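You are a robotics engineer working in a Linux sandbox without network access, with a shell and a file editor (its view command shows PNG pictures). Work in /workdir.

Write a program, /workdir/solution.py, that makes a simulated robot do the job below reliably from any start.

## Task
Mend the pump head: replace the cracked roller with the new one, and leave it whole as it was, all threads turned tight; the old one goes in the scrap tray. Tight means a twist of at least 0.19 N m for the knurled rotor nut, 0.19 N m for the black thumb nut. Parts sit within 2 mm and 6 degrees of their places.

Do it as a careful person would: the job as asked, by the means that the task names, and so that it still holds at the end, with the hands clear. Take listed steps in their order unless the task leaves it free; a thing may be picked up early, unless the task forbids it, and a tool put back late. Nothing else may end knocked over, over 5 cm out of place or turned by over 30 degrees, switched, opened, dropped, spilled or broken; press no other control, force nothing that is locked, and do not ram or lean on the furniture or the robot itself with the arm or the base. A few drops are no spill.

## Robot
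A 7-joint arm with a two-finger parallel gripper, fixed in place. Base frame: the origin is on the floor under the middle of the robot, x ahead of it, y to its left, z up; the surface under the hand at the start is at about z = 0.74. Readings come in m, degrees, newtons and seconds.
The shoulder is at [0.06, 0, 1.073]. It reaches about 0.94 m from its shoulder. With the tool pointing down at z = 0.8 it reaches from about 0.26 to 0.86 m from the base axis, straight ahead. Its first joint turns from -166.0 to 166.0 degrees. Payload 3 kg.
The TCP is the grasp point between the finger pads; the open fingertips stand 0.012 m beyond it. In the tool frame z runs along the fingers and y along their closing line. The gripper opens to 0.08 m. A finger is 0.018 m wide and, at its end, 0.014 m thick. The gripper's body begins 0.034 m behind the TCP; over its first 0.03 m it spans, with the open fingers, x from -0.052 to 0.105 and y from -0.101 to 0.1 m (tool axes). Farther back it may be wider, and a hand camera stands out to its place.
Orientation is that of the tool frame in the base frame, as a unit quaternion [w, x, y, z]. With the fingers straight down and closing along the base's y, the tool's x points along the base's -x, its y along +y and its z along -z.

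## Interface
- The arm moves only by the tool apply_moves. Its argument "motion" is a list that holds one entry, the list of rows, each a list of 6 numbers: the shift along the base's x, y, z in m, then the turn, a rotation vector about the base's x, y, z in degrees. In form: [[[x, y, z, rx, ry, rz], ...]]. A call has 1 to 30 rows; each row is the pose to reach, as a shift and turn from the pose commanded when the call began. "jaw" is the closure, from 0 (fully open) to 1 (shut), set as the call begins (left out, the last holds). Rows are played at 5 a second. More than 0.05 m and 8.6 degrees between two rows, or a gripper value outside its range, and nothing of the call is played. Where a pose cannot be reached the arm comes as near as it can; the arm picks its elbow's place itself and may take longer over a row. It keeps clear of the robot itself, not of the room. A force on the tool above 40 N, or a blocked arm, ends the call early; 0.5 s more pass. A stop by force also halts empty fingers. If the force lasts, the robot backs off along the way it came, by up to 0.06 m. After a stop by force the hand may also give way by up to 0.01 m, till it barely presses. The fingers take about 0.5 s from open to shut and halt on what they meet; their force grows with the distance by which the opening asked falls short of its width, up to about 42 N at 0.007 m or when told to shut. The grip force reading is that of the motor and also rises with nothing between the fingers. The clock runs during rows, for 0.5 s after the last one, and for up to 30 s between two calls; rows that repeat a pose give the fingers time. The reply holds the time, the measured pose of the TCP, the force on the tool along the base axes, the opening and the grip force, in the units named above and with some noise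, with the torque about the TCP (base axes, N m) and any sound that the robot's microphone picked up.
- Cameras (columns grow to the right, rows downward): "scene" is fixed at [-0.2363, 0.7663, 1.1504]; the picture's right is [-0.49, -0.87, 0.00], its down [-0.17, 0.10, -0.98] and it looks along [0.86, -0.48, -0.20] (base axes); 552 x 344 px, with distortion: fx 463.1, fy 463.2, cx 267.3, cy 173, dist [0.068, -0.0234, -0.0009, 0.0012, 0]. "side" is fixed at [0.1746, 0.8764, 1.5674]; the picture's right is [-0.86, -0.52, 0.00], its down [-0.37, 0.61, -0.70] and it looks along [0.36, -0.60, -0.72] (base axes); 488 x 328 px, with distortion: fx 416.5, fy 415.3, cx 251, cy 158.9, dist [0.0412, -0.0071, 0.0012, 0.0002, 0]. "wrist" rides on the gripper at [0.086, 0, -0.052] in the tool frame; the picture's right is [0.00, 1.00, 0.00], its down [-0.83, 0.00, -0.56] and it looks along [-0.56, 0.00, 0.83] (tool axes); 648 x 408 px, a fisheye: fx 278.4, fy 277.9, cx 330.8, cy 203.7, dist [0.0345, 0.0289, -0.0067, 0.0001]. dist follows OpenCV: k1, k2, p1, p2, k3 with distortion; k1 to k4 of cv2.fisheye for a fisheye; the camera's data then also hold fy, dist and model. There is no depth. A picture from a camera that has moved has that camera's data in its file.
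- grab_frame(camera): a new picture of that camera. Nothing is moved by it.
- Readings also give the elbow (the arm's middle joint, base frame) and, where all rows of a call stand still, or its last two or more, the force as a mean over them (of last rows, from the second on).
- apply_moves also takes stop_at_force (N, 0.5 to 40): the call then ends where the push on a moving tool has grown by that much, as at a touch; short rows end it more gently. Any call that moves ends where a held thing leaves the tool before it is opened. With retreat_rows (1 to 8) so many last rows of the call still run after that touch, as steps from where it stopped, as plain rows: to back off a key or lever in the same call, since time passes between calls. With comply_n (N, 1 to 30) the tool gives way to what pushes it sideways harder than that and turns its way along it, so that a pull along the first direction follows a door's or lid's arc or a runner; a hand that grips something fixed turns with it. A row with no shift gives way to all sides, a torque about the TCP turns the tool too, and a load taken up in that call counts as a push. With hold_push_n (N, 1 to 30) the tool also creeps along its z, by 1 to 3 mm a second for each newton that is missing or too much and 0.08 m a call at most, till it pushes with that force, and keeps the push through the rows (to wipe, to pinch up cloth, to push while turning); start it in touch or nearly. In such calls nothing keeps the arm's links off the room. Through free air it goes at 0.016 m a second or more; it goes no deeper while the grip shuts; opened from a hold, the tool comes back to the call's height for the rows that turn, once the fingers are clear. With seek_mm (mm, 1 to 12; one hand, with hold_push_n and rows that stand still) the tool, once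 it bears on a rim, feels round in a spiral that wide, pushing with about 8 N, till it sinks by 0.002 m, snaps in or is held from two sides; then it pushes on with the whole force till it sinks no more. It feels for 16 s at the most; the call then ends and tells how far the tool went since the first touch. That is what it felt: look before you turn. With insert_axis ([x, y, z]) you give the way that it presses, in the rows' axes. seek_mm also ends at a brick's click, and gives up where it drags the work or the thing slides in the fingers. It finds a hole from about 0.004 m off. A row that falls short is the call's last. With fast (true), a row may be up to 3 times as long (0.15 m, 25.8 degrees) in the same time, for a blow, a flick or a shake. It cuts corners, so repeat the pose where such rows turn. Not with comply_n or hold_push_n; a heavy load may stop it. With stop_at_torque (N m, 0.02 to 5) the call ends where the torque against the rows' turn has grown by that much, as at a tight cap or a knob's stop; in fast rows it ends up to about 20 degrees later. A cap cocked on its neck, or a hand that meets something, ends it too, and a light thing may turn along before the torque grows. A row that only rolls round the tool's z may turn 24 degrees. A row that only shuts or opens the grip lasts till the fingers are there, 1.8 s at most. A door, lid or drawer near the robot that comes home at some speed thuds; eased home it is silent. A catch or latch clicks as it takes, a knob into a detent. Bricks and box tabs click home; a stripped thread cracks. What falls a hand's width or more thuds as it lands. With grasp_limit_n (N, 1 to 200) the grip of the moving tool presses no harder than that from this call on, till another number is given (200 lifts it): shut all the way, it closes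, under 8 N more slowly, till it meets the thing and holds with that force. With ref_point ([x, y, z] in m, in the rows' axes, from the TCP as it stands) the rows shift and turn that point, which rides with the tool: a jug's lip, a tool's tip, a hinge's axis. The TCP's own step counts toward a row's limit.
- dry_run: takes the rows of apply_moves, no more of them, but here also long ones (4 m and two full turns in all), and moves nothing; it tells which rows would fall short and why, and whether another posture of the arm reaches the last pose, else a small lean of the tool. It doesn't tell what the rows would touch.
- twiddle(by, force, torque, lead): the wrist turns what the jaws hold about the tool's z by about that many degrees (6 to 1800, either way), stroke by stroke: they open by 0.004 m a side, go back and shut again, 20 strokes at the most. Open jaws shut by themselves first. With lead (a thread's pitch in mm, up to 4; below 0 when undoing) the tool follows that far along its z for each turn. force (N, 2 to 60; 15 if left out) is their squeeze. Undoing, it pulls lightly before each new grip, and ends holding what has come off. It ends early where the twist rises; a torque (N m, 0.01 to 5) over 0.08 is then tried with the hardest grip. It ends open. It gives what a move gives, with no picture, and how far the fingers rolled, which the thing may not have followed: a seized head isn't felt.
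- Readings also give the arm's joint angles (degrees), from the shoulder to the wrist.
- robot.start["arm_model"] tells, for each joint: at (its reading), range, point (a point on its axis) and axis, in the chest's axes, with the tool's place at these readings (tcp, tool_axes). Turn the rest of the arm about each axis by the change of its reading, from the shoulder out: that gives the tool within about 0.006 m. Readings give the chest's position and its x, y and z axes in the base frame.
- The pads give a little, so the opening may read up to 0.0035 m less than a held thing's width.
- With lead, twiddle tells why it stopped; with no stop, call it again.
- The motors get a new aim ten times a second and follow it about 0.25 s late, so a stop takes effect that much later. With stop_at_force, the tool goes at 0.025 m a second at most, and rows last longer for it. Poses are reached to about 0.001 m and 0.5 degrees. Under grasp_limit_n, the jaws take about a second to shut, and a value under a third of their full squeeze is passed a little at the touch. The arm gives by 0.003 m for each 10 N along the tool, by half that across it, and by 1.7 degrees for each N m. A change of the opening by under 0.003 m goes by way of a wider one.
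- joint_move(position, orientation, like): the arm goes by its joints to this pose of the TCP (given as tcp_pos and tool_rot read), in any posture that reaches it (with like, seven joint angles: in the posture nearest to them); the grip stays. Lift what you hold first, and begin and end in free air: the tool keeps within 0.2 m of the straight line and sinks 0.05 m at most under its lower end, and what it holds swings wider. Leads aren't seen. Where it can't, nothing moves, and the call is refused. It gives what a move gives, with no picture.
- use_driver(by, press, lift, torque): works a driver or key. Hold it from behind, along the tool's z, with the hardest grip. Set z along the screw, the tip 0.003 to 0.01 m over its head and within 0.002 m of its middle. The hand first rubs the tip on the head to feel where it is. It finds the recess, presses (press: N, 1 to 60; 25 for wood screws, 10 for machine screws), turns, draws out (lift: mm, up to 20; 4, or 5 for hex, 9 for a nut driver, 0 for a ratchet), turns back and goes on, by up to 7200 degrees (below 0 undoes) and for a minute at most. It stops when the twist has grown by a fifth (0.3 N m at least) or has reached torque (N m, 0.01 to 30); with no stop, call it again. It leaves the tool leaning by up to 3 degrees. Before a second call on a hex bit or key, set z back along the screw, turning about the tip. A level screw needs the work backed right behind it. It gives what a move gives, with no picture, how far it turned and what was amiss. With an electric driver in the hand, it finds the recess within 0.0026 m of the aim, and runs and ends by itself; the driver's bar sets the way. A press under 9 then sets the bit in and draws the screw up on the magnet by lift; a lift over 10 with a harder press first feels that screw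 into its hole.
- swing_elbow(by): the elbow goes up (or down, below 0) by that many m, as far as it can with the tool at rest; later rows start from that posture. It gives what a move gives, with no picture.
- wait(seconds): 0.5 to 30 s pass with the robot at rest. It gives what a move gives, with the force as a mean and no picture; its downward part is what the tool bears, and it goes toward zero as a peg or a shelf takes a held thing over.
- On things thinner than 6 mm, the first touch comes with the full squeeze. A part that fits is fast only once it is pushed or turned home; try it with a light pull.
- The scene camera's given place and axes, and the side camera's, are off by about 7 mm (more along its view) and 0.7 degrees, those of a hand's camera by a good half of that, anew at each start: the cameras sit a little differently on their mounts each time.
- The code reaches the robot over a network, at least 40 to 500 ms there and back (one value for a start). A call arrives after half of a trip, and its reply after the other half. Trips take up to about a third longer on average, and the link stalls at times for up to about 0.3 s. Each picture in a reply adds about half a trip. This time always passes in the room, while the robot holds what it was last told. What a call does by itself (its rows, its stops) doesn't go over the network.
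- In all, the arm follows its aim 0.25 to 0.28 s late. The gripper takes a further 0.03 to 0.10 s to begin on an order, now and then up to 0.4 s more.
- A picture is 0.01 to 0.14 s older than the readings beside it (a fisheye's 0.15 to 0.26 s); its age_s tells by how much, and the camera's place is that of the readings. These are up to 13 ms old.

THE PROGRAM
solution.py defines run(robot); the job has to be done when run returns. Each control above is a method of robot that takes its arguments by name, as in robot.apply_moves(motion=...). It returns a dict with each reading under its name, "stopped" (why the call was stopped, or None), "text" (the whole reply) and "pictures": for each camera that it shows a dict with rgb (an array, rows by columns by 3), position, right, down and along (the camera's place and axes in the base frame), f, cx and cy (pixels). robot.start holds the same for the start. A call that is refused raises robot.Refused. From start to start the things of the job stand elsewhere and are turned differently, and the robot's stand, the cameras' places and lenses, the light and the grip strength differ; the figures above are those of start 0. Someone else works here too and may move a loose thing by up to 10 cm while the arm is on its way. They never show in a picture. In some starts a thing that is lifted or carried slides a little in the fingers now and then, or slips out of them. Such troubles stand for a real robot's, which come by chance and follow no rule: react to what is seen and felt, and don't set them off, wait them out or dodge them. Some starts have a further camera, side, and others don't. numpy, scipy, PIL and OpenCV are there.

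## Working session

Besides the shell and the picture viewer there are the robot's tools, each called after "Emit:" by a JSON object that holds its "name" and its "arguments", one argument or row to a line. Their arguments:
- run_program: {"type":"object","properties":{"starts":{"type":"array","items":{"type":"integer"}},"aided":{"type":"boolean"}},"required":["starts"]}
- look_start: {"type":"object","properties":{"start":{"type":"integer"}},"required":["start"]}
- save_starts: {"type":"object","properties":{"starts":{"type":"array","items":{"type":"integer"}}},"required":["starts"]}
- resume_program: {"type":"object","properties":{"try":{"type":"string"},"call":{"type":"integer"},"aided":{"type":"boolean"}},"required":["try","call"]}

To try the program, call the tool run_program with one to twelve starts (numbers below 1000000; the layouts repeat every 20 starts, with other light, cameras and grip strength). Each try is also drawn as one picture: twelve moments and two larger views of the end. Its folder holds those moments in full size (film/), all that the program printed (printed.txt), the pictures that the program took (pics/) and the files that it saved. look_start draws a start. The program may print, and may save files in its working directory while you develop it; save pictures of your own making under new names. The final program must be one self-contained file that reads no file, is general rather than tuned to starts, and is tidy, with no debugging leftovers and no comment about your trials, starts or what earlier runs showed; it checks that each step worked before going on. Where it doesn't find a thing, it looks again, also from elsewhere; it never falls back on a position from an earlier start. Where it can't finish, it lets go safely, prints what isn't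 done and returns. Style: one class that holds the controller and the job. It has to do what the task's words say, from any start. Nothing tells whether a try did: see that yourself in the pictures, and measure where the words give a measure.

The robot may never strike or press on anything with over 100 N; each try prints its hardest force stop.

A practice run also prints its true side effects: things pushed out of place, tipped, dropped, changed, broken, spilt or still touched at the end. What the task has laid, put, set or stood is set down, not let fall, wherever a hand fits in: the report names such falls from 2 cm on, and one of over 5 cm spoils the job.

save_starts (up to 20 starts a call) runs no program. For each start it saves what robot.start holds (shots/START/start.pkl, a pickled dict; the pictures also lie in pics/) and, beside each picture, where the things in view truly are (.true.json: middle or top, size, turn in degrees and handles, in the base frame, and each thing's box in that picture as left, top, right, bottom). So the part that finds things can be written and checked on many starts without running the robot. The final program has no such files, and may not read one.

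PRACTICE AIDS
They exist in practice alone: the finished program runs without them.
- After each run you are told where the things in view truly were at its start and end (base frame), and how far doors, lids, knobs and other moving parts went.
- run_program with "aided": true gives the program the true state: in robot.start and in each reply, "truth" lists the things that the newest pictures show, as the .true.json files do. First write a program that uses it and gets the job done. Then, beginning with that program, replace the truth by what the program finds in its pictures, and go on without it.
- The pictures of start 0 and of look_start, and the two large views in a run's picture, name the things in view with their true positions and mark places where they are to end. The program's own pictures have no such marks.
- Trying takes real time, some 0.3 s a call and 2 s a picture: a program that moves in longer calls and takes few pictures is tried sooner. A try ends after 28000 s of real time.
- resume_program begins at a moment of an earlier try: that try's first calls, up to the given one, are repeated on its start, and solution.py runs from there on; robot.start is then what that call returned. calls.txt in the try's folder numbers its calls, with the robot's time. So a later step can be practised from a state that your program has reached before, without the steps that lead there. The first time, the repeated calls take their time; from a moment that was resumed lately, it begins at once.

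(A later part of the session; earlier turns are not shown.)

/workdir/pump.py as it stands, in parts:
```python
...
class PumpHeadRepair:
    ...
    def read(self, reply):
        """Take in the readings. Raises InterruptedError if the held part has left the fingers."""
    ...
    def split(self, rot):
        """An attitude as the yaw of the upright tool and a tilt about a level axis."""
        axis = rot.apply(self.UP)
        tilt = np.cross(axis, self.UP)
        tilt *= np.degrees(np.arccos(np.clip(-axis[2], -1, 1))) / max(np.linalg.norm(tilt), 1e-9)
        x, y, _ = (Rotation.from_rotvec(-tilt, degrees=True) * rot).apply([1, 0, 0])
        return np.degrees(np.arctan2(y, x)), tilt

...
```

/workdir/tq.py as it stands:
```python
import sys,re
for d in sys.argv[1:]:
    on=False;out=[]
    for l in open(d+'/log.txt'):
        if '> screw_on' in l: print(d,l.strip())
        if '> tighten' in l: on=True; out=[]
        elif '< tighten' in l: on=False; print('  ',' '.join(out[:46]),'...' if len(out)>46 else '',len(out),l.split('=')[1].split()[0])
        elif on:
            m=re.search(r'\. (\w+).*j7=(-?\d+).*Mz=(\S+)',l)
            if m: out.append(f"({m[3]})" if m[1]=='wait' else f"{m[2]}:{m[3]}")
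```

Emit:
{"name": "run_program", "arguments": {
  "starts": [20,22,34,29,39,28,38,31,36,37,30,25],
  "aided": true
}}

```text
start 20: the program ran to its end; ended at 1381 s after 676 calls; force stops 0; side effects: none; picture: runs/013_start20/film.png
truly, at the start (base frame, m): roller middle [0.634, 0.464, 0.831], turned -45.0 degrees; roller middle [0.59, 0.452, 0.831], turned -45.0 degrees; roller middle [0.463, 0.345, 0.753], turned 147.0 degrees; rotor plate middle [0.619, 0.449, 0.853], turned -45.0 degrees; pump cover middle [0.615, 0.445, 0.899], turned -45.0 degrees; nylon spacer middle [0.566, 0.494, 0.897], turned -45.0 degrees; knurled rotor nut middle [0.615, 0.445, 0.868], turned -45.0 degrees; black thumb nut middle [0.566, 0.494, 0.907], turned -45.0 degrees; black thumb nut middle [0.664, 0.397, 0.907], turned -45.0 degrees; cracked roller middle [0.622, 0.42, 0.831], turned -45.0 degrees; scrap top [0.702, 0.193, 0.744], turned -57.0 degrees
truly, at the end (base frame, m): roller middle [0.633, 0.463, 0.831], turned -45.0 degrees; roller middle [0.59, 0.452, 0.831], turned -45.0 degrees; roller middle [0.621, 0.42, 0.831], turned -124.0 degrees; rotor plate middle [0.618, 0.449, 0.853], turned -45.0 degrees; pump cover middle [0.615, 0.446, 0.899], turned -45.0 degrees; nylon spacer middle [0.566, 0.494, 0.897], turned -47.0 degrees; nylon spacer middle [0.664, 0.397, 0.897], turned -49.0 degrees; knurled rotor nut middle [0.614, 0.445, 0.868], turned -28.0 degrees; black thumb nut middle [0.566, 0.494, 0.907], turned -63.0 degrees; black thumb nut middle [0.663, 0.397, 0.907], turned -152.0 degrees; cracked roller middle [0.702, 0.194, 0.757], turned -135.0 degrees; scrap top [0.702, 0.193, 0.744], turned -57.0 degrees; roller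 pump middle [0.614, 0.445, 0.826], turned -45.0 degrees; pump leaflet middle [0.729, 0.608, 0.873], turned -44.0 degrees; spares dish middle [0.46, 0.573, 0.746], turned -39.0 degrees
The pump head is mended.

start 22: the program ran to its end; ended at 1166 s after 607 calls; force stops 0; side effects: none; picture: runs/013_start22/film.png
truly, at the start (base frame, m): roller middle [0.598, 0.358, 0.831], turned -45.0 degrees; roller middle [0.555, 0.346, 0.831], turned -45.0 degrees; roller middle [0.638, 0.494, 0.753], turned -26.0 degrees; rotor plate middle [0.584, 0.343, 0.853], turned -45.0 degrees; pump cover middle [0.58, 0.339, 0.899], turned -45.0 degrees; nylon spacer middle [0.531, 0.388, 0.897], turned -45.0 degrees; nylon spacer middle [0.629, 0.291, 0.897], turned -45.0 degrees; knurled rotor nut middle [0.58, 0.339, 0.868], turned -45.0 degrees; black thumb nut middle [0.531, 0.388, 0.907], turned -45.0 degrees; black thumb nut middle [0.629, 0.291, 0.907], turned -45.0 degrees; cracked roller middle [0.587, 0.314, 0.831], turned -45.0 degrees; scrap top [0.76, 0.203, 0.744], turned -30.0 degrees; spares dish middle [0.424, 0.467, 0.746], turned -39.0 degrees; roller pump middle [0.58, 0.339, 0.826], turned -45.0 degrees
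truly, at the end (base frame, m): roller middle [0.599, 0.358, 0.831], turned -45.0 degrees; roller middle [0.556, 0.346, 0.831], turned -45.0 degrees; roller middle [0.588, 0.315, 0.831], turned 93.0 degrees; rotor plate middle [0.585, 0.343, 0.853], turned -45.0 degrees; pump cover middle [0.581, 0.34, 0.899], turned -45.0 degrees; nylon spacer middle [0.532, 0.387, 0.897], turned -42.0 degrees; nylon spacer middle [0.629, 0.291, 0.897], turned -47.0 degrees; knurled rotor nut middle [0.581, 0.339, 0.868], turned -171.0 degrees; black thumb nut middle [0.532, 0.388, 0.907], turned -76.0 degrees; black thumb nut middle [0.63, 0.291, 0.907], turned 166.0 degrees; cracked roller middle [0.758, 0.205, 0.757], turned -135.0 degrees; scrap top [0.76, 0.203, 0.744], turned -30.0 degrees; roller pump middle [0.581, 0.339, 0.826], turned -45.0 degrees; spares dish middle [0.424, 0.467, 0.746], turned -39.0 degrees; pump leaflet middle [0.7, 0.643, 0.873], turned -44.0 degrees; scrap tray middle [0.76, 0.203, 0.751], turned -30.0 degrees
The pump head is mended.

start 34: the program ran to its end; ended at 1301 s after 601 calls; force stops 1, the hardest at 40 N; side effects: none; picture: runs/013_start34/film.png
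truly, at the start (base frame, m): roller middle [0.563, 0.393, 0.831], turned -45.0 degrees; roller middle [0.519, 0.381, 0.831], turned -45.0 degrees; roller middle [0.611, 0.499, 0.753], turned 179.0 degrees; rotor plate middle [0.548, 0.378, 0.853], turned -45.0 degrees; pump cover middle [0.544, 0.375, 0.899], turned -45.0 degrees; nylon spacer middle [0.496, 0.424, 0.897], turned -45.0 degrees; nylon spacer middle [0.593, 0.326, 0.897], turned -45.0 degrees; knurled rotor nut middle [0.544, 0.375, 0.868], turned -45.0 degrees; black thumb nut middle [0.496, 0.424, 0.907], turned -45.0 degrees; black thumb nut middle [0.593, 0.326, 0.907], turned -45.0 degrees; cracked roller middle [0.551, 0.35, 0.831], turned -45.0 degrees; scrap top [0.698, 0.187, 0.744], turned -64.0 degrees; roller pump middle [0.544, 0.375, 0.826], turned -45.0 degrees; spares dish middle [0.389, 0.502, 0.746], turned -39.0 degrees
truly, at the end (base frame, m): roller middle [0.562, 0.392, 0.831], turned -45.0 degrees; roller middle [0.519, 0.38, 0.831], turned -45.0 degrees; roller middle [0.551, 0.348, 0.831], turned -75.0 degrees; rotor plate middle [0.548, 0.377, 0.853], turned -45.0 degrees; pump cover middle [0.544, 0.373, 0.899], turned -45.0 degrees; nylon spacer middle [0.495, 0.422, 0.897], turned -45.0 degrees; nylon spacer middle [0.593, 0.325, 0.897], turned -49.0 degrees; knurled rotor nut middle [0.544, 0.373, 0.868], turned -114.0 degrees; black thumb nut middle [0.495, 0.422, 0.907], turned -32.0 degrees; black thumb nut middle [0.593, 0.324, 0.907], turned -161.0 degrees; cracked roller middle [0.697, 0.189, 0.757], turned -135.0 degrees; scrap top [0.698, 0.187, 0.744], turned -64.0 degrees; roller pump middle [0.544, 0.373, 0.826], turned -45.0 degrees; spares dish middle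 [0.389, 0.502, 0.746], turned -39.0 degrees; pump leaflet middle [0.746, 0.597, 0.873], turned -49.0 degrees; scrap tray middle [0.698, 0.187, 0.751], turned -64.0 degrees
The pump head is mended.

start 29: the program ran to its end; ended at 1193 s after 584 calls; force stops 0; side effects: none; picture: runs/013_start29/film.png
truly, at the start (base frame, m): roller middle [0.563, 0.464, 0.831], turned -45.0 degrees; roller middle [0.519, 0.452, 0.831], turned -45.0 degrees; roller middle [0.482, 0.677, 0.753], turned 90.0 degrees; rotor plate middle [0.548, 0.449, 0.853], turned -45.0 degrees; pump cover middle [0.544, 0.445, 0.899], turned -45.0 degrees; nylon spacer middle [0.496, 0.494, 0.897], turned -45.0 degrees; nylon spacer middle [0.593, 0.397, 0.897], turned -45.0 degrees; knurled rotor nut middle [0.544, 0.445, 0.868], turned -45.0 degrees; black thumb nut middle [0.496, 0.494, 0.907], turned -45.0 degrees; black thumb nut middle [0.593, 0.397, 0.907], turned -45.0 degrees; cracked roller middle [0.551, 0.42, 0.831], turned -45.0 degrees; scrap top [0.752, 0.316, 0.744], turned -26.0 degrees
truly, at the end (base frame, m): roller middle [0.563, 0.464, 0.831], turned -45.0 degrees; roller middle [0.52, 0.453, 0.831], turned -45.0 degrees; roller middle [0.551, 0.421, 0.831], turned 180.0 degrees; rotor plate middle [0.548, 0.449, 0.853], turned -45.0 degrees; pump cover middle [0.545, 0.447, 0.899], turned -45.0 degrees; nylon spacer middle [0.496, 0.494, 0.897], turned -17.0 degrees; nylon spacer middle [0.594, 0.398, 0.897], turned -30.0 degrees; knurled rotor nut middle [0.544, 0.446, 0.868], turned -97.0 degrees; black thumb nut middle [0.495, 0.495, 0.907], turned -53.0 degrees; black thumb nut middle [0.593, 0.397, 0.907], turned -62.0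 degrees; cracked roller middle [0.752, 0.316, 0.757], turned -135.0 degrees; scrap top [0.752, 0.316, 0.744], turned -26.0 degrees; roller pump middle [0.544, 0.446, 0.826], turned -45.0 degrees; spares dish middle [0.389, 0.573, 0.746], turned -39.0 degrees; pump leaflet middle [0.698, 0.726, 0.873], turned -43.0 degrees; scrap tray middle [0.752, 0.316, 0.751], turned -26.0 degrees
The pump head is mended.

start 39: the program ran to its end; ended at 1248 s after 605 calls; force stops 0; side effects: none; picture: runs/013_start39/film.png
truly, at the start (base frame, m): roller middle [0.726, -0.02, 0.831], turned -90.0 degrees; roller middle [0.687, 0.003, 0.831], turned -90.0 degrees; roller middle [0.861, 0.167, 0.753], turned 71.0 degrees; rotor plate middle [0.705, -0.02, 0.853], turned -90.0 degrees; pump cover middle [0.7, -0.02, 0.899], turned -90.0 degrees; nylon spacer middle [0.7, 0.049, 0.897], turned -90.0 degrees; nylon spacer middle [0.7, -0.089, 0.897], turned -90.0 degrees; knurled rotor nut middle [0.7, -0.02, 0.868], turned -90.0 degrees; black thumb nut middle [0.7, 0.049, 0.907], turned -90.0 degrees; black thumb nut middle [0.7, -0.089, 0.907], turned -90.0 degrees; cracked roller middle [0.687, -0.042, 0.831], turned -90.0 degrees; scrap top [0.622, -0.193, 0.744], turned 6.0 degrees
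truly, at the end (base frame, m): roller middle [0.725, -0.019, 0.831], turned -90.0 degrees; roller middle [0.687, 0.004, 0.831], turned -90.0 degrees; roller middle [0.687, -0.041, 0.831], turned 135.0 degrees; rotor plate middle [0.704, -0.018, 0.853], turned -90.0 degrees; pump cover middle [0.7, -0.018, 0.899], turned -90.0 degrees; nylon spacer middle [0.699, 0.05, 0.897], turned -91.0 degrees; nylon spacer middle [0.7, -0.087, 0.897], turned -87.0 degrees; knurled rotor nut middle [0.699, -0.019, 0.868], turned -92.0 degrees; black thumb nut middle [0.699, 0.05, 0.907], turned -145.0 degrees; black thumb nut middle [0.699, -0.088, 0.907], turned -149.0 degrees; cracked roller middle [0.621, -0.194, 0.757], turned -120.0 degrees; scrap top [0.622, -0.193, 0.744], turned 6.0 degrees; roller pump middle [0.699, -0.019, 0.826], turned -90.0 degrees; spares dish middle [0.68, 0.18, 0.746], turned -84.0 degrees; pump leaflet middle [0.971, -0.1, 0.873], turned -103.0 degrees; scrap tray middle [0.622, -0.193, 0.751], turned 6.0 degrees
The pump head is mended.

start 28: the program ran to its end; ended at 1456 s after 603 calls; force stops 0; side effects: none; picture: runs/013_start28/film.png
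truly, at the start (base frame, m): roller middle [0.669, 0.429, 0.831], turned -45.0 degrees; roller middle [0.625, 0.417, 0.831], turned -45.0 degrees; roller middle [0.593, 0.592, 0.753], turned -54.0 degrees; rotor plate middle [0.654, 0.414, 0.853], turned -45.0 degrees; pump cover middle [0.651, 0.41, 0.899], turned -45.0 degrees; nylon spacer middle [0.602, 0.459, 0.897], turned -45.0 degrees; nylon spacer middle [0.699, 0.361, 0.897], turned -45.0 degrees; knurled rotor nut middle [0.651, 0.41, 0.868], turned -45.0 degrees; black thumb nut middle [0.602, 0.459, 0.907], turned -45.0 degrees; black thumb nut middle [0.699, 0.361, 0.907], turned -45.0 degrees; cracked roller middle [0.657, 0.385, 0.831], turned -45.0 degrees; scrap top [0.827, 0.197, 0.744], turned -60.0 degrees
truly, at the end (base frame, m): roller middle [0.669, 0.429, 0.831], turned -45.0 degrees; roller middle [0.625, 0.417, 0.831], turned -45.0 degrees; roller middle [0.657, 0.386, 0.831], turned -85.0 degrees; rotor plate middle [0.655, 0.414, 0.853], turned -45.0 degrees; pump cover middle [0.651, 0.41, 0.899], turned -45.0 degrees; nylon spacer middle [0.602, 0.459, 0.897], turned -45.0 degrees; nylon spacer middle [0.7, 0.362, 0.897], turned -44.0 degrees; knurled rotor nut middle [0.65, 0.411, 0.868], turned -34.0 degrees; black thumb nut middle [0.602, 0.459, 0.907], turned -137.0 degrees; black thumb nut middle [0.699, 0.362, 0.907], turned -61.0 degrees; cracked roller middle [0.827, 0.197, 0.757], turned -165.0 degrees; scrap top [0.827, 0.197, 0.744], turned -60.0 degrees; roller pump middle [0.65, 0.411, 0.826], turned -45.0 degrees; spares dish middle [0.495, 0.537, 0.746], turned -39.0 degrees; pump leaflet middle [0.869, 0.64, 0.873], turned -47.0 degrees
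The pump head is mended.

start 38: the program ran to its end; ended at 1370 s after 585 calls; force stops 3, the hardest at 40 N; side effects: none; picture: runs/013_start38/film.png
truly, at the start (base frame, m): roller middle [0.17, 0.626, 0.831], turned 0.0 degrees; roller middle [0.148, 0.587, 0.831], turned 0.0 degrees; roller middle [0.15, 0.493, 0.753], turned 6.0 degrees; rotor plate middle [0.17, 0.605, 0.853], turned 0.0 degrees; pump cover middle [0.17, 0.6, 0.899], turned 0.0 degrees; knurled rotor nut middle [0.17, 0.6, 0.868], turned 0.0 degrees; black thumb nut middle [0.101, 0.6, 0.907], turned 0.0 degrees; black thumb nut middle [0.239, 0.6, 0.907], turned 0.0 degrees; cracked roller middle [0.193, 0.587, 0.831], turned 0.0 degrees; scrap top [0.434, 0.623, 0.744], turned -29.0 degrees; spares dish middle [-0.03, 0.58, 0.746], turned 6.0 degrees
truly, at the end (base frame, m): roller middle [0.17, 0.625, 0.831], turned 0.0 degrees; roller middle [0.148, 0.586, 0.831], turned 1.0 degrees; roller middle [0.193, 0.587, 0.831], turned -70.0 degrees; rotor plate middle [0.17, 0.605, 0.853], turned 0.0 degrees; pump cover middle [0.171, 0.599, 0.899], turned 0.0 degrees; nylon spacer middle [0.239, 0.599, 0.897], turned -5.0 degrees; knurled rotor nut middle [0.17, 0.599, 0.868], turned 9.0 degrees; black thumb nut middle [0.101, 0.598, 0.907], turned -6.0 degrees; black thumb nut middle [0.239, 0.6, 0.907], turned -126.0 degrees; cracked roller middle [0.435, 0.624, 0.757], turned -90.0 degrees; scrap top [0.434, 0.623, 0.744], turned -29.0 degrees; roller pump middle [0.17, 0.599, 0.826], turned 1.0 degrees; spares dish middle [-0.03, 0.58, 0.746], turned 6.0 degrees; pump leaflet middle [0.112, 0.894, 0.873], turned 3.0 degrees
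The pump head is mended.

start 31: the program ran to its end; ended at 1315 s after 597 calls; force stops 1, the hardest at 40 N; side effects: none; picture: runs/013_start31/film.png
truly, at the start (base frame, m): roller middle [0.12, 0.626, 0.831], turned 0.0 degrees; roller middle [0.097, 0.587, 0.831], turned 0.0 degrees; roller middle [0.094, 0.47, 0.753], turned -12.0 degrees; rotor plate middle [0.12, 0.605, 0.853], turned 0.0 degrees; pump cover middle [0.12, 0.6, 0.899], turned 0.0 degrees; nylon spacer middle [0.051, 0.6, 0.897], turned 0.0 degrees; nylon spacer middle [0.189, 0.6, 0.897], turned 0.0 degrees; knurled rotor nut middle [0.12, 0.6, 0.868], turned 0.0 degrees; black thumb nut middle [0.051, 0.6, 0.907], turned 0.0 degrees; black thumb nut middle [0.189, 0.6, 0.907], turned 0.0 degrees; cracked roller middle [0.143, 0.587, 0.831], turned 0.0 degrees; scrap top [0.372, 0.695, 0.744], turned 12.0 degrees
truly, at the end (base frame, m): roller middle [0.121, 0.627, 0.831], turned 0.0 degrees; roller middle [0.098, 0.588, 0.831], turned 0.0 degrees; roller middle [0.143, 0.588, 0.831], turned 77.0 degrees; rotor plate middle [0.121, 0.606, 0.853], turned 0.0 degrees; pump cover middle [0.12, 0.601, 0.899], turned -1.0 degrees; nylon spacer middle [0.051, 0.601, 0.897], turned 0.0 degrees; nylon spacer middle [0.189, 0.6, 0.897], turned 1.0 degrees; knurled rotor nut middle [0.121, 0.601, 0.868], turned -99.0 degrees; black thumb nut middle [0.052, 0.601, 0.907], turned 1.0 degrees; black thumb nut middle [0.19, 0.6, 0.907], turned -118.0 degrees; cracked roller middle [0.375, 0.697, 0.757], turned -90.0 degrees; scrap top [0.372, 0.695, 0.744], turned 12.0 degrees; roller pump middle [0.121, 0.601, 0.826], turned 0.0 degrees; spares dish middle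 [-0.08, 0.58, 0.746], turned 6.0 degrees; pump leaflet middle [0.167, 0.897, 0.873], turned -2.0 degrees
The pump head is mended.

start 36: the program ran to its end; ended at 558 s after 268 calls; force stops 2, the hardest at 40 N; side effects: none; picture: runs/013_start36/film.png
truly, at the start (base frame, m): roller middle [0.634, 0.393, 0.831], turned -45.0 degrees; roller middle [0.59, 0.381, 0.831], turned -45.0 degrees; roller middle [0.397, 0.336, 0.757], turned 126.0 degrees; rotor plate middle [0.619, 0.378, 0.853], turned -45.0 degrees; pump cover middle [0.615, 0.375, 0.899], turned -45.0 degrees; nylon spacer middle [0.566, 0.424, 0.897], turned -45.0 degrees; nylon spacer middle [0.664, 0.326, 0.897], turned -45.0 degrees; knurled rotor nut middle [0.615, 0.375, 0.868], turned -45.0 degrees; black thumb nut middle [0.566, 0.424, 0.907], turned -45.0 degrees; black thumb nut middle [0.664, 0.326, 0.907], turned -45.0 degrees; cracked roller middle [0.622, 0.35, 0.831], turned -45.0 degrees; scrap top [0.69, 0.151, 0.744], turned -54.0 degrees
truly, at the end (base frame, m): roller middle [0.632, 0.392, 0.831], turned -44.0 degrees; roller middle [0.589, 0.38, 0.831], turned -44.0 degrees; roller middle [0.397, 0.336, 0.757], turned 126.0 degrees; rotor plate middle [0.618, 0.378, 0.853], turned -45.0 degrees; pump cover middle [0.25, 0.37, 0.751], turned -46.0 degrees; nylon spacer middle [0.517, 0.123, 0.744], turned -50.0 degrees; nylon spacer middle [0.562, 0.078, 0.744], turned -46.0 degrees; knurled rotor nut middle [0.602, 0.331, 0.826], turned 120.0 degrees; black thumb nut middle [0.416, 0.227, 0.746], turned 48.0 degrees; black thumb nut middle [0.47, 0.179, 0.746], turned -33.0 degrees; cracked roller middle [0.621, 0.349, 0.831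], turned -44.0 degrees; scrap top [0.69, 0.151, 0.744], turned -54.0 degrees; roller pump middle [0.614, 0.374, 0.826], turned -44.0 degrees; pump leaflet middle [0.822, 0.552, 0.873], turned -58.0 degrees; spares dish middle [0.424, 0.344, 0.746], turned -72.0 degrees; scrap tray middle [0.69, 0.151, 0.751], turned -54.0 degrees
Stopped: the rotor nut does not come off. Not done: take off the rotor nut; find the rotor's angle; take off the rotor plate; find the cracked roller; put the cracked roller in the scrap tray; fit the new roller; fit the rotor plate; fit the rotor nut; fit the cover; fit the spacer; fit the spacer; fit the thumb nut; fit the thumb nut.

start 37: the program ran to its end; ended at 649 s after 310 calls; force stops 1, the hardest at 40 N; side effects: none; picture: runs/013_start37/film.png
truly, at the start (base frame, m): roller middle [0.626, -0.17, 0.831], turned -90.0 degrees; roller middle [0.587, -0.147, 0.831], turned -90.0 degrees; roller middle [0.583, 0.071, 0.757], turned -120.0 degrees; rotor plate middle [0.605, -0.17, 0.853], turned -90.0 degrees; pump cover middle [0.6, -0.17, 0.899], turned -90.0 degrees; nylon spacer middle [0.6, -0.101, 0.897], turned -90.0 degrees; nylon spacer middle [0.6, -0.239, 0.897], turned -90.0 degrees; knurled rotor nut middle [0.6, -0.17, 0.868], turned -90.0 degrees; black thumb nut middle [0.6, -0.101, 0.907], turned -90.0 degrees; black thumb nut middle [0.6, -0.239, 0.907], turned -90.0 degrees; cracked roller middle [0.587, -0.193, 0.831], turned -90.0 degrees; scrap top [0.542, -0.452, 0.744], turned -74.0 degrees
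truly, at the end (base frame, m): roller middle [0.626, -0.17, 0.831], turned -90.0 degrees; roller middle [0.587, -0.147, 0.831], turned -90.0 degrees; roller middle [0.583, 0.071, 0.757], turned -120.0 degrees; rotor plate middle [0.429, -0.207, 0.748], turned -45.0 degrees; pump cover middle [0.385, 0.014, 0.751], turned -90.0 degrees; nylon spacer middle [0.357, -0.281, 0.744], turned -88.0 degrees; nylon spacer middle [0.356, -0.346, 0.744], turned -90.0 degrees; knurled rotor nut middle [0.425, -0.125, 0.746], turned 161.0 degrees; black thumb nut middle [0.356, -0.135, 0.746], turned 179.0 degrees; black thumb nut middle [0.353, -0.207, 0.746], turned -16.0 degrees; cracked roller middle [0.472, -0.366, 0.751], turned -59.0 degrees; scrap top [0.542, -0.452, 0.744], turned -74.0 degrees; spares dish middle [0.558, 0.055, 0.746], turned -102.0 degrees
the cracked roller slipped out of the fingers
Stopped: the cracked roller was not found. Not done: put the cracked roller in the scrap tray; fit the new roller; fit the rotor plate; fit the rotor nut; fit the cover; fit the spacer; fit the spacer; fit the thumb nut; fit the thumb nut.

start 30: the program ran to its end; ended at 1434 s after 611 calls; force stops 1, the hardest at 40 N; side effects: none; picture: runs/013_start30/film.png
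truly, at the start (base frame, m): roller middle [0.598, 0.429, 0.831], turned -45.0 degrees; roller middle [0.555, 0.417, 0.831], turned -45.0 degrees; roller middle [0.457, 0.357, 0.753], turned -73.0 degrees; rotor plate middle [0.584, 0.414, 0.853], turned -45.0 degrees; pump cover middle [0.58, 0.41, 0.899], turned -45.0 degrees; nylon spacer middle [0.531, 0.459, 0.897], turned -45.0 degrees; nylon spacer middle [0.629, 0.361, 0.897], turned -45.0 degrees; knurled rotor nut middle [0.58, 0.41, 0.868], turned -45.0 degrees; black thumb nut middle [0.531, 0.459, 0.907], turned -45.0 degrees; black thumb nut middle [0.629, 0.361, 0.907], turned -45.0 degrees; cracked roller middle [0.587, 0.385, 0.831], turned -45.0 degrees; scrap top [0.79, 0.222, 0.744], turned -67.0 degrees
truly, at the end (base frame, m): roller middle [0.597, 0.427, 0.831], turned -45.0 degrees; roller middle [0.554, 0.415, 0.831], turned -45.0 degrees; roller middle [0.585, 0.384, 0.831], turned 17.0 degrees; rotor plate middle [0.582, 0.412, 0.853], turned -45.0 degrees; pump cover middle [0.579, 0.409, 0.899], turned -45.0 degrees; nylon spacer middle [0.53, 0.457, 0.897], turned -46.0 degrees; nylon spacer middle [0.628, 0.36, 0.897], turned -45.0 degrees; knurled rotor nut middle [0.578, 0.409, 0.868], turned -24.0 degrees; black thumb nut middle [0.529, 0.457, 0.907], turned -56.0 degrees; black thumb nut middle [0.627, 0.361, 0.907], turned -151.0 degrees; cracked roller middle [0.79, 0.221, 0.757], turned -135.0 degrees; scrap top [0.79, 0.222, 0.744], turned -67.0 degrees; roller pump middle [0.578, 0.409, 0.826], turned -45.0 degrees; spares dish middle [0.424, 0.537, 0.746], turned -39.0 degrees; pump leaflet middle [0.732, 0.647, 0.873], turned -54.0 degrees
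The pump head is mended.

start 25: the program ran to its end; ended at 1338 s after 647 calls; force stops 1, the hardest at 40 N; side effects: none; picture: runs/013_start25/film.png
truly, at the start (base frame, m): roller middle [0.563, 0.464, 0.831], turned -45.0 degrees; roller middle [0.519, 0.452, 0.831], turned -45.0 degrees; roller middle [0.463, 0.616, 0.753], turned 74.0 degrees; rotor plate middle [0.548, 0.449, 0.853], turned -45.0 degrees; pump cover middle [0.544, 0.445, 0.899], turned -45.0 degrees; nylon spacer middle [0.496, 0.494, 0.897], turned -45.0 degrees; nylon spacer middle [0.593, 0.397, 0.897], turned -45.0 degrees; knurled rotor nut middle [0.544, 0.445, 0.868], turned -45.0 degrees; black thumb nut middle [0.496, 0.494, 0.907], turned -45.0 degrees; black thumb nut middle [0.593, 0.397, 0.907], turned -45.0 degrees; cracked roller middle [0.551, 0.42, 0.831], turned -45.0 degrees; scrap top [0.647, 0.283, 0.744], turned -48.0 degrees
truly, at the end (base frame, m): roller middle [0.562, 0.462, 0.831], turned -46.0 degrees; roller middle [0.518, 0.45, 0.831], turned -46.0 degrees; roller middle [0.55, 0.418, 0.831], turned -120.0 degrees; rotor plate middle [0.547, 0.447, 0.853], turned -46.0 degrees; pump cover middle [0.544, 0.444, 0.899], turned -46.0 degrees; nylon spacer middle [0.496, 0.492, 0.897], turned -39.0 degrees; nylon spacer middle [0.591, 0.394, 0.897], turned -14.0 degrees; knurled rotor nut middle [0.544, 0.443, 0.868], turned -130.0 degrees; black thumb nut middle [0.495, 0.493, 0.907], turned -96.0 degrees; black thumb nut middle [0.592, 0.394, 0.907], turned -119.0 degrees; cracked roller middle [0.649, 0.283, 0.757], turned -90.0 degrees; scrap top [0.647, 0.283, 0.744], turned -48.0 degrees; roller pump middle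 [0.544, 0.443, 0.826], turned -46.0 degrees; spares dish middle [0.389, 0.573, 0.746], turned -39.0 degrees; pump leaflet middle [0.735, 0.625, 0.873], turned -61.0 degrees; scrap tray middle [0.647, 0.283, 0.751], turned -48.0 degrees
the thumb nut slipped out of the fingers
The pump head is mended.
```

```bash
cd /workdir; for s in 34 38 31 36 37 30 25; do grep -H 'limit at 40' runs/013_start$s/log.txt | sed 's/runs.013_//; s/.log.txt//' | cut -c1-170; done; echo; awk '/> unscrew rotor nut/{f=1} f' runs/013_start36/log.txt | cut -c1-200 | sed -n '1,3p;18,48p'
```

```text
start34: 135  287.5     . apply 13 {'stop_at_force': 3} [  35.5 -247.4   13.4] j7=-69 F=[ 0.1 -0.5  0.6] Mz=-0.04 w=24.9 r 8: the force on the tool passed its limit at 40
start38: 129  293.7     . apply 14 {'stop_at_force': 3} [  35.3 -245.7   13. ] j7=24 F=[ 1.  -1.3  1.9] Mz=0.01 w=24.4 r 8: the force on the tool passed its limit at 40 N
start38: 372  863.2    . apply 13 {'jaw': 0.57} [ -0.3  -0.7 139.6] j7=2 F=[-1.5 -0.8  0.7] Mz=0.08 w=35.1 r 6: the force on the tool passed its limit at 40 N (the readin
start38: 438 1017.1     . apply 5 {'stop_at_force': 4} [ 173.1 -244.8   13.1] j7=-17 F=[-0.2  0.3  0.4] Mz=-0.03 w=26.0 r 5: the force on the tool passed its limit at 40 
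start31: 376  823.3    . apply 13 {'jaw': 0.57} [  1.6  -0.9 138.2] j7=-150 F=[ 0.3  0.2 -0.4] Mz=0.0 w=34.9 r 13: the force on the tool passed its limit at 40 N (the rea
start36: 251  520.5     . apply 13 {'jaw': 1.0} [ -0.6   1.4 145.1] j7=-48 F=[ 0.3 -0.2  0.5] Mz=-0.01 w=0.1 r 9: the force on the tool passed its limit at 40 N (the read
start36: 263  549.6     . apply 13 {'jaw': 1.0} [ -0.1   1.1 145.3] j7=3 F=[0.8 0.4 0.7] Mz=0.01 w=0.0 r 6: the force on the tool passed its limit at 40 N (the readings a
start37:  83  168.9     . apply 14 {'stop_at_force': 3} [ -35.5 -244.    13. ] j7=4 F=[-0.2  0.1 -0.3] Mz=0.01 w=25.2 r 7: the force on the tool passed its limit at 40 N 
start30: 479 1109.7     . apply 5 {'stop_at_force': 4} [ 104.9 -241.5   12.9] j7=2 F=[ 0.2 -0.7  0.3] Mz=-0.01 w=25.9 r 5: the force on the tool passed its limit at 40 N 
start25: 167  345.3     . apply 14 {'stop_at_force': 3} [ 107.  -244.6   12.6] j7=21 F=[0.5 0.9 1.1] Mz=0.04 w=15.0 r 10: the force on the tool passed its limit at 40 N (

 209  413.3    > unscrew rotor nut 0
 210  416.0     . apply 10 {'jaw': 1.0} [ -0.3   1.1 143.7] j7=-185 F=[ 4.7  4.3 -0.8] Mz=0.06 w=24.7  
 211  420.1     . apply 14 {'jaw': 0.57} [  1.1  -0.3 143.9] j7=78 F=[ 0.4 -0.1 -0.4] Mz=-0.01 w=34.6  
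 226  461.1     . apply 13 {'jaw': 0.57} [ -0.5  -0.7 141.4] j7=79 F=[-0.1 -0.3 -1. ] Mz=0.0 w=34.2  
 227  462.2     . apply 2  [  0.6  -1.3 142.4] j7=78 F=[-0.4 -0.1  0.1] Mz=0.0 w=34.2  
 228  465.7     . apply 13 {'jaw': 1.0} [  0.1  -0.4 143.3] j7=-178 F=[ 0.9 -1.   4.8] Mz=-0.02 w=24.6  
 229  469.4     . apply 13 {'jaw': 0.57} [ -0.3  -0.6 141.9] j7=78 F=[ 1.1 -1.   0.8] Mz=-0.03 w=34.8  
 230  470.5     . apply 2  [ -0.2  -0.6 141.9] j7=78 F=[-0.1 -0.5  0.6] Mz=0.04 w=34.8  
 231  474.0     . apply 13 {'jaw': 1.0} [ -0.   -0.1 142.8] j7=-178 F=[-0.5 -3.5  1.6] Mz=-0.05 w=24.8  
 232  475.4     . apply 5 {'stop_at_force': 6} [ -0.   -0.1 142.8] j7=-178 F=[ 0.4 -0.8  1. ] Mz=0.01 w=24.8 r 3: TOUCH 
 233  478.9     . apply 13 {'jaw': 0.57} [ -0.5   0.4 143.2] j7=79 F=[-0.5  0.  -0.1] Mz=-0.05 w=34.9  
 234  479.9     . apply 2  [ -0.7  -0.1 142.9] j7=78 F=[ 0.   0.3 -0.4] Mz=-0.01 w=34.9  
 235  483.4     . apply 13 {'jaw': 1.0} [ -0.3   0.4 143.1] j7=-178 F=[ 0.6 -0.3  2.2] Mz=-0.03 w=24.7  
 236  484.9     . apply 5 {'stop_at_force': 6} [ -1.1  -0.9 146.6] j7=-178 F=[-1.4 -1.3  3. ] Mz=0.0 w=24.7 r 4: TOUCH 
 237  488.2     . apply 13 {'jaw': 0.57} [ -0.8   0.8 144.7] j7=79 F=[ 0.  -0.8  0.4] Mz=0.02 w=34.5  
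 238  489.3     . apply 2  [  0.2   1.  141.6] j7=78 F=[ 0.1  0.4 -0.3] Mz=-0.02 w=34.5  
 239  492.8     . apply 13 {'jaw': 1.0} [  0.1   1.3 142.3] j7=-179 F=[-0.8 -0.3 -0.2] Mz=0.0 w=7.5  
 240  494.1     . apply 4 {'stop_at_force': 6} [  0.1   1.3 142.3] j7=-179 F=[-0.5  0.3 -0.5] Mz=0.01 w=7.0 r 3: TOUCH 
 241  497.6     . apply 13 {'jaw': 0.57} [  0.2   0.4 142.3] j7=79 F=[-0.3  0.1  0.7] Mz=0.02 w=34.1  
 242  498.8     . apply 2  [  0.5   0.4 143.5] j7=78 F=[ 0.8  0.4 -1.1] Mz=-0.02 w=34.1  
 243  502.2     . apply 13 {'jaw': 1.0} [  0.5  -0.3 143.6] j7=-178 F=[-0.9  1.1 -0.2] Mz=0.0 w=7.2  
 244  503.8     . apply 5 {'stop_at_force': 6} [  0.5   0.4 148. ] j7=-178 F=[-0.7 -0.4 -0.8] Mz=0.0 w=0.0 r 5: the held thing left the tool; the commanded pose is now the measured one 
 245  507.2     . apply 13 {'jaw': 0.57} [  1.5   0.2 147.9] j7=78 F=[ 0.7 -0.3 -0.2] Mz=-0.02 w=35.0  
 246  508.4     . apply 2  [ -0.1   1.1 142.3] j7=78 F=[-0.3 -0.3 -1.4] Mz=-0.01 w=35.0  
 247  511.8     . apply 13 {'jaw': 1.0} [  0.1   1.  143.8] j7=-178 F=[-0.9 -0.3  0.6] Mz=0.0 w=7.1  
 248  513.5     . apply 5 {'stop_at_force': 6} [  0.1   1.  147.6] j7=-178 F=[0.1 0.1 0.1] Mz=0.0 w=0.0 r 5: the held thing left the tool; the commanded pose is now the measured one 
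 249  516.9     . apply 13 {'jaw': 0.57} [ -0.5   0.9 148.5] j7=78 F=[ 0.3 -0.4  0.3] Mz=0.01 w=34.8  
 250  518.0     . apply 2  [ -0.3   0.1 144.3] j7=78 F=[ 0.5 -0.6 -1. ] Mz=0.0 w=34.8  
 251  520.5     . apply 13 {'jaw': 1.0} [ -0.6   1.4 145.1] j7=-48 F=[ 0.3 -0.2  0.5] Mz=-0.01 w=0.1 r 9: the force on the tool passed its limit at 40 N (the readings are from after the stop); the com
 252  522.2     . apply 5 {'stop_at_force': 6} [ -1.    1.5 150.5] j7=-47 F=[-0.8 -0.2  1.3] Mz=-0.02 w=0.1  
 253  524.9     . apply 8 {'jaw': 0.57} [ -0.6   0.7 151.9] j7=88 F=[ 0.3 -0.1  0.4] Mz=0.03 w=35.2  
 254  526.0     . apply 2  [  0.6   0.8 144.5] j7=88 F=[ 0.5  0.4 -1.2] Mz=0.03 w=35.2  
 255  530.5     . apply 14 {'jaw': 1.0} [ -0.6   0.  145.1] j7=-177 F=[-0.8 -1.8  5.2] Mz=0.01 w=0.0  
 256  533.0     . apply 5 {'stop_at_force': 6} [  0.4  -0.7 150.5] j7=-177 F=[ 1.1 -0.1  0.6] Mz=0.02 w=0.0  
```

```bash
cd /workdir; grep -B14 -A12 -m1 'InterruptedError' runs/013_start37/log.txt | cut -c1-330; echo; grep -B12 -A10 -m1 'InterruptedError' runs/013_start25/log.txt | cut -c1-330
```

```text
 272  570.7    pump [ 599.3 -169.8  739.3  270. ]
 272  570.7    < stance cracked roller = (270.02, 0) cpu 0.0
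 273  574.5    . apply 13 {'jaw': 0.6} [ 22.8 -13.9 215.2] j7=-145 F=[-1.   0.7 -0.1] Mz=-0.02 w=32.7  
 273  574.5    > grasp cracked roller [ 586.4 -192.4  845.3] rot
 274  580.4     . apply 25 {'stop_at_force': 4} [ 23.1 -13.2 121.6] j7=-149 F=[ 0.1  0.5 -0.2] Mz=0.0 w=32.7  
 275  582.3     . apply 6 {'stop_at_force': 4} [ 24.2 -12.7 105.8] j7=-150 F=[-0.1  0.6  0.1] Mz=0.02 w=32.7  
 276  583.7     . apply 2 {'jaw': 1.0} [ 24.2 -12.5 105.9] j7=-150 F=[0.  0.2 0.1] Mz=0.01 w=21.0  
 276  583.7    < grasp cracked roller = True cpu 0.0
 277  587.3    . apply 14 {'stop_at_force': 10} [ 23.3 -12.  146. ] j7=-148 F=[-0.4 -0.7 -0.3] Mz=0.04 w=21.0  
 277  587.3   < take_off cracked roller = True cpu 0.1
 277  587.3   > discard
 277  587.3    > find_tray
 278  589.3     . apply 6  [ 23.6 -13.9 216. ] j7=-145 F=[-0.2 -0.6 -0.5] Mz=0.02 w=21.0  
 279  592.8     . apply 13  [273.2 -53.5 214.1] j7=-82 F=[-0.2  0.6 -0.3] Mz=0.01 w=0.0 r 13: the held thing left the tool; the commanded pose is now the measured one ['heard: thud, thud']
 279  592.8    ! find_tray InterruptedError('the cracked roller slipped out of the fingers')
 279  592.8   ! discard InterruptedError('the cracked roller slipped out of the fingers')
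 279  592.8   > feel cracked roller
 280  596.0    . apply 12  [ 20.1 -11.4 214.7] j7=-152 F=[ 0.5  0.6 -0.2] Mz=0.02 w=0.0  
 281  597.2    . apply 2 {'jaw': 0.88} [ 22.5 -12.4 214.8] j7=-152 F=[-0.2  0.1 -0.3] Mz=0.01 w=10.0  
 282  601.4    . apply 17 {'stop_at_force': 5} [ 23.8 -13.7 163.9] j7=-154 F=[-0.4  1.4 -0.4] Mz=0.02 w=10.0  
 283  605.4    . apply 16 {'stop_at_force': 5} [ 23.5 -13.8 120.3] j7=-154 F=[0.3 0.  0.6] Mz=-0.01 w=10.0  
 284  607.6    . apply 7 {'stop_at_force': 4} [ 23.7 -13.8 112.7] j7=-155 F=[-0.3 -0.9  0.7] Mz=0.0 w=10.0  
 285  609.6    . apply 6  [ 22.4 -15.6 213.4] j7=-153 F=[-0.4 -0.5  0. ] Mz=-0.02 w=10.0  
 285  609.6   < feel cracked roller = None cpu 0.0
 285  609.6   > pick_up cracked roller
 285  609.6    > approach cracked roller ()
 286  613.4     . apply 13  [272.6 -54.6 213.7] j7=-80 F=[-1.1  0.3  0.3] Mz=0.02 w=10.0  

 117  243.1     . apply 13 {'jaw': 1.0} [ 69.4  -0.4 180.3] j7=-182 F=[ 2.6 -1.9  1.2] Mz=0.01 w=25.1  
 118  244.8     . apply 5 {'stop_at_force': 6} [ 68.8  -0.5 185.2] j7=-182 F=[ 0.3  0.2 -1. ] Mz=0.01 w=25.1  
 118  244.8    < unscrew thumb nut = 911.68 cpu 0.1
 119  246.2    . apply 3 {'stop_at_force': 10} [ 69.9  -1.1 190.1] j7=-182 F=[0.9 0.3 0.6] Mz=0.0 w=25.1  
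 119  246.2   < take_off thumb nut = True cpu 0.2
 119  246.2   > park [395.5 246.3 739.7 315. ]
 119  246.2    > put_down [395.5 246.3 739.7 225.3] 225.27
 120  247.5     . apply 3  [ 69.    0.2 215.2] j7=-183 F=[-0.4 -0.3 -0.5] Mz=0.01 w=25.1  
 121  251.1     . apply 14  [  50.9 -132.5  214.6] j7=-76 F=[ 0.8  0.1 -0.2] Mz=0.0 w=25.1  
 122  254.4     . apply 13  [  36.  -246.   213.8] j7=12 F=[-0.8  0.1  0.2] Mz=-0.02 w=25.1  
 123  256.9     . apply 9  [  36.8 -244.9   62.8] j7=-40 F=[ 0.4 -0.1 -0.3] Mz=-0.03 w=25.1  
 124  259.6     . apply 12 {'stop_at_force': 4} [  34.6 -245.5   32.4] j7=-47 F=[-0.1  0.1 -0.5] Mz=-0.01 w=0.1 r 10: the held thing left the tool; the commanded pose is now the measured one 
 124  259.6    ! put_down InterruptedError('the thumb nut slipped out of the fingers')
 124  259.6   ! park InterruptedError('the thumb nut slipped out of the fingers')
 124  259.6   > feel thumb nut
 125  262.2    . apply 9  [  35.2 -245.9  215.1] j7=12 F=[ 0.1 -0.1  0.9] Mz=-0.01 w=0.1  
 126  264.8    . apply 9  [ 67.4  -0.7 217.1] j7=-29 F=[-0.4  0.1  1. ] Mz=0.01 w=0.1  
 127  266.1    . apply 2 {'jaw': 0.88} [ 69.4   0.3 217.4] j7=-29 F=[-0.5  0.3  0.2] Mz=-0.01 w=10.1  
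 128  269.0    . apply 11 {'stop_at_force': 5} [ 70.5   0.7 187.4] j7=-30 F=[0.7 0.4 0. ] Mz=0.01 w=10.1  
 129  271.1    . apply 7 {'stop_at_force': 4} [ 69.    1.  181.2] j7=-30 F=[ 0.2 -0.3 -0.3] Mz=0.02 w=10.1  
 130  272.4    . apply 3  [ 69.4  -0.8 213.3] j7=-29 F=[ 0.5 -1.2  0. ] Mz=0.02 w=10.1  
 130  272.4   < feel thumb nut = None cpu 0.0
 130  272.4   > pick_up thumb nut
```

```bash
cd /workdir; awk '/InterruptedError/{f=1} f' runs/013_start25/log.txt | grep -E 'T |candidates|fit' | head -5 | cut -c1-150; python3 - <<'EOF'
import re,glob,numpy as np
for d in sorted(glob.glob('runs/01[23]_*')):
    L=open(d+'/log.txt').read().split('\n'); out=[]
    num=lambda s:np.array([float(x) for x in re.findall(r'-?\d+\.?\d*',s)])
    trays=[num(l.split('tray')[1])[:2] for l in L if re.search(r' tray \[',l)]
    first=[l for l in L if '< candidates new roller' in l and '[' in l]
    ap=[l for l in L if '< approach new roller' in l]
    if ap: out.append(f"roller moved {np.linalg.norm(num(first[0].split('=')[1])[:2]-num(ap[0].split('=')[1])[:2]):.0f}")
    out.append(f'tray moved {np.linalg.norm(trays[0]-trays[-1]):.0f}')
    puts=[num(l.split('put_down')[1])[:2] for l in L if '> put_down' in l]
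    for l in L:
        if '< approach' in l and 'new roller' not in l:
            p=num(l.split('=')[1])[:2]; m=min(np.linalg.norm(p-q) for q in puts)
            if m>4: out.append(f"{l.split('approach')[1].split('=')[0]} off {m:.0f}")
    for l in L:
        m=re.search(r'T inhand (.*) true \[(.*)\] believed \[(.*)\] tilt (\d+) twist (\S+)',l)
        if m and 'plate' not in m[1]:
            e=num(m[2])-num(m[3])
            if abs(e).max()>1.6 or int(m[4])>1 or ('cover' in m[1] and abs(float(m[5]))>0.7): out.append(f'{m[1]} inhand {np.round(e,1)} tilt {m[4]} tw {m[5]}')
    out.append('seeks %d'%sum('seek_mm' in l for l in L)); out.append('settle %d'%sum('> settle' in l for l in L)); out.append('insF %d'%sum('< insert' in l and 'False' in l for l in L))
    out.append('feel '+' '.join(l.split('=')[1].split()[0] for l in L if '< feel' in l))
    print(d[5:],'; '.join(out))
EOF
python3 tq.py runs/013_start{20,22,34,29,39,28,38,31,30,25} | grep -v screw_on | cut -c1-170 | sed -E 's/-?[0-9]+://g'
```

```text
 133  276.3     < candidates thumb nut = ([396.8 248.3 739.7   0. ]) cpu 0.0
 133  276.3     < fit = ([396.2 248.5 739.7   0. ], 0.97) cpu 0.0
 138  287.4     < fit = ([396.2 248.6 739.5   0. ], 0.99) cpu 0.1
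 138  287.4    T approach thumb nut err [ 0.2 -0.4 -0.5] yaw err -118.0 tilt 0
 156  320.7     < fit = ([543.9 444.8 739.7 314.8], 0.84) cpu 0.0
012_start0 tray moved 0; seeks 0; settle 0; insF 0; feel 5.34 5.14 5.24 5.44 5.14 5.24
012_start3 roller moved 0; tray moved 0;  spacer  off 4; seeks 0; settle 0; insF 0; feel 0.11 0.61 0.61 0.01 0.21 -0.09 0.11 0.01
012_start7 roller moved 2; tray moved 0;  thumb nut  off 45; seeks 1; settle 1; insF 0; feel 0.41 1.01 1.01 0.61 0.71 0.61 0.61 0.41
013_start20 roller moved 1; tray moved 0;  rotor plate  off 54; seeks 3; settle 1; insF 1; feel 0.62 1.12 1.32 0.62 0.62 0.82 0.52 0.62
013_start22 roller moved 1; tray moved 7; seeks 1; settle 1; insF 0; feel 0.59 1.19 0.99 0.59 0.69 0.49 0.49 0.69
013_start25 roller moved 2; tray moved 3;  spacer  off 5;  spacer  off 62; thumb nut inhand [ 0.4 -0.5 -1.6] tilt 1 tw 114.2; seeks 1; settle 1; insF 0; feel None 0.09 0.69 0.79 0.09 -0.01 0.39 0.09 0.19
013_start28 roller moved 1; tray moved 0; new roller inhand [ 5.8 -0.6  7.8] tilt 30 tw 44.0; seeks 3; settle 0; insF 0; feel 0.11 0.81 0.71 0.11 0.11 0.41 0.21 0.21
013_start29 roller moved 301; tray moved 0; new roller inhand [-3.6  0.7  3.9] tilt 15 tw 134.2; seeks 0; settle 0; insF 0; feel 0.67 1.07 1.17 0.47 0.57 0.67 0.37 0.47
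013_start30 roller moved 1; tray moved 0; new roller inhand [-3.5 -0.2  4. ] tilt 15 tw -63.1; spacer inhand [ 1.3 -0.2 -2. ] tilt 0 tw -90.1; seeks 2; settle 1; insF 0; feel 0.63 1.03 1.23 0.33 0.53 0.73 0.43 0.53
013_start31 roller moved 1; tray moved 0;  thumb nut  off 18; new roller inhand [-3.3  0.   3.2] tilt 15 tw -78.4; seeks 3; settle 0; insF 0; feel 0.22 0.72 0.72 0.52 0.52 0.22 0.22 0.42
013_start34 roller moved 456; tray moved 0; spacer inhand [ 0.6  0.5 -1.6] tilt 0 tw -89.3; seeks 1; settle 1; insF 0; feel 0.81 1.31 1.31 0.91 1.11 0.81 0.91 0.81
013_start36 tray moved 0; seeks 0; settle 0; insF 0; feel 
013_start37 tray moved 0; seeks 0; settle 0; insF 0; feel None
013_start38 roller moved 1; tray moved 0; new roller inhand [7.2 0.1 6.1] tilt 30 tw 72.3; thumb nut inhand [ 0.2 -0.4 -1.7] tilt 0 tw -168.4; seeks 0; settle 1; insF 0; feel 0.55 0.95 1.25 0.75 0.75 0.75 0.45 0.55
013_start39 roller moved 344; tray moved 0; new roller inhand [-4.2  0.1  4.6] tilt 15 tw 123.1; spacer inhand [ 0.4 -0.7 -1.8] tilt 0 tw -87.0; thumb nut inhand [ 0.2  0.6 -1.8] tilt 0 tw 104.0; seeks 0; settle 2; insF 0; feel 0.67 1.07 1.37 0.67 0.87 0.77 0.67 0.57
   0.07 0.11 0.12 0.24 0.19 0.32 0.47  7 True
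   0.13 0.13 0.1 0.23 0.19 0.28 0.33  7 True
   0.05 0.19 0.11 0.16 0.11 0.2 0.22 0.26 0.45  9 True
   0.09 0.07 0.15 0.25 0.3 0.33  6 True
   0.13 0.22 0.23 0.28 0.32  5 True
   0.08 0.17 0.17 0.11 0.27 0.25 0.24 0.14 0.3 0.27 0.37  11 True
   0.27 0.37  2 True
   0.12 0.05 0.27 0.21 0.2 0.39  6 True
   0.05 0.11 0.11 0.24 0.25 0.24 0.33  7 True
   0.31 0.43  2 True
   0.11 0.15 0.22 0.22 0.24 0.32 0.29  7 True
   0.13 0.14 0.15 0.17 0.33 0.35  6 True
   0.1 0.16 0.28 0.3  4 True
   0.14 0.12 0.28 0.23 0.27 0.28 0.17 0.13 0.27 0.41  10 True
   0.09 0.22 0.21 0.19 0.31 0.25 0.18 0.21 0.23 0.25 0.41  11 True
   0.02 0.12 0.14 0.18 0.27 0.39  6 True
   0.12 0.11 0.17 0.21 0.16 0.24 0.37  7 True
   0.0 0.11 0.29 0.31  4 True
   0.09 0.25 0.21 0.38  4 True
   0.12 0.23 0.14 0.17 0.21 0.33 0.32  7 True
   0.15 0.25 0.22 0.17 0.36  5 True
   0.34 0.38  2 True
   0.16 0.17 0.21 0.25 0.24 0.4  6 True
   0.16 0.18 0.16 0.2 0.32 0.2 0.22 0.13 0.1 0.3  10 True
   0.1 0.14 0.14 0.27 0.36  5 True
   0.13 0.12 0.2 0.21 0.33 0.26  6 True
   0.11 0.09 0.15 0.16 0.23 0.35  6 True
   0.2 0.26 0.2 0.12 0.09 0.13 0.23 0.35  8 True
   0.23 0.11 0.16 0.22 0.35  5 True
   0.09 0.1 0.14 0.32 0.28  5 True
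```

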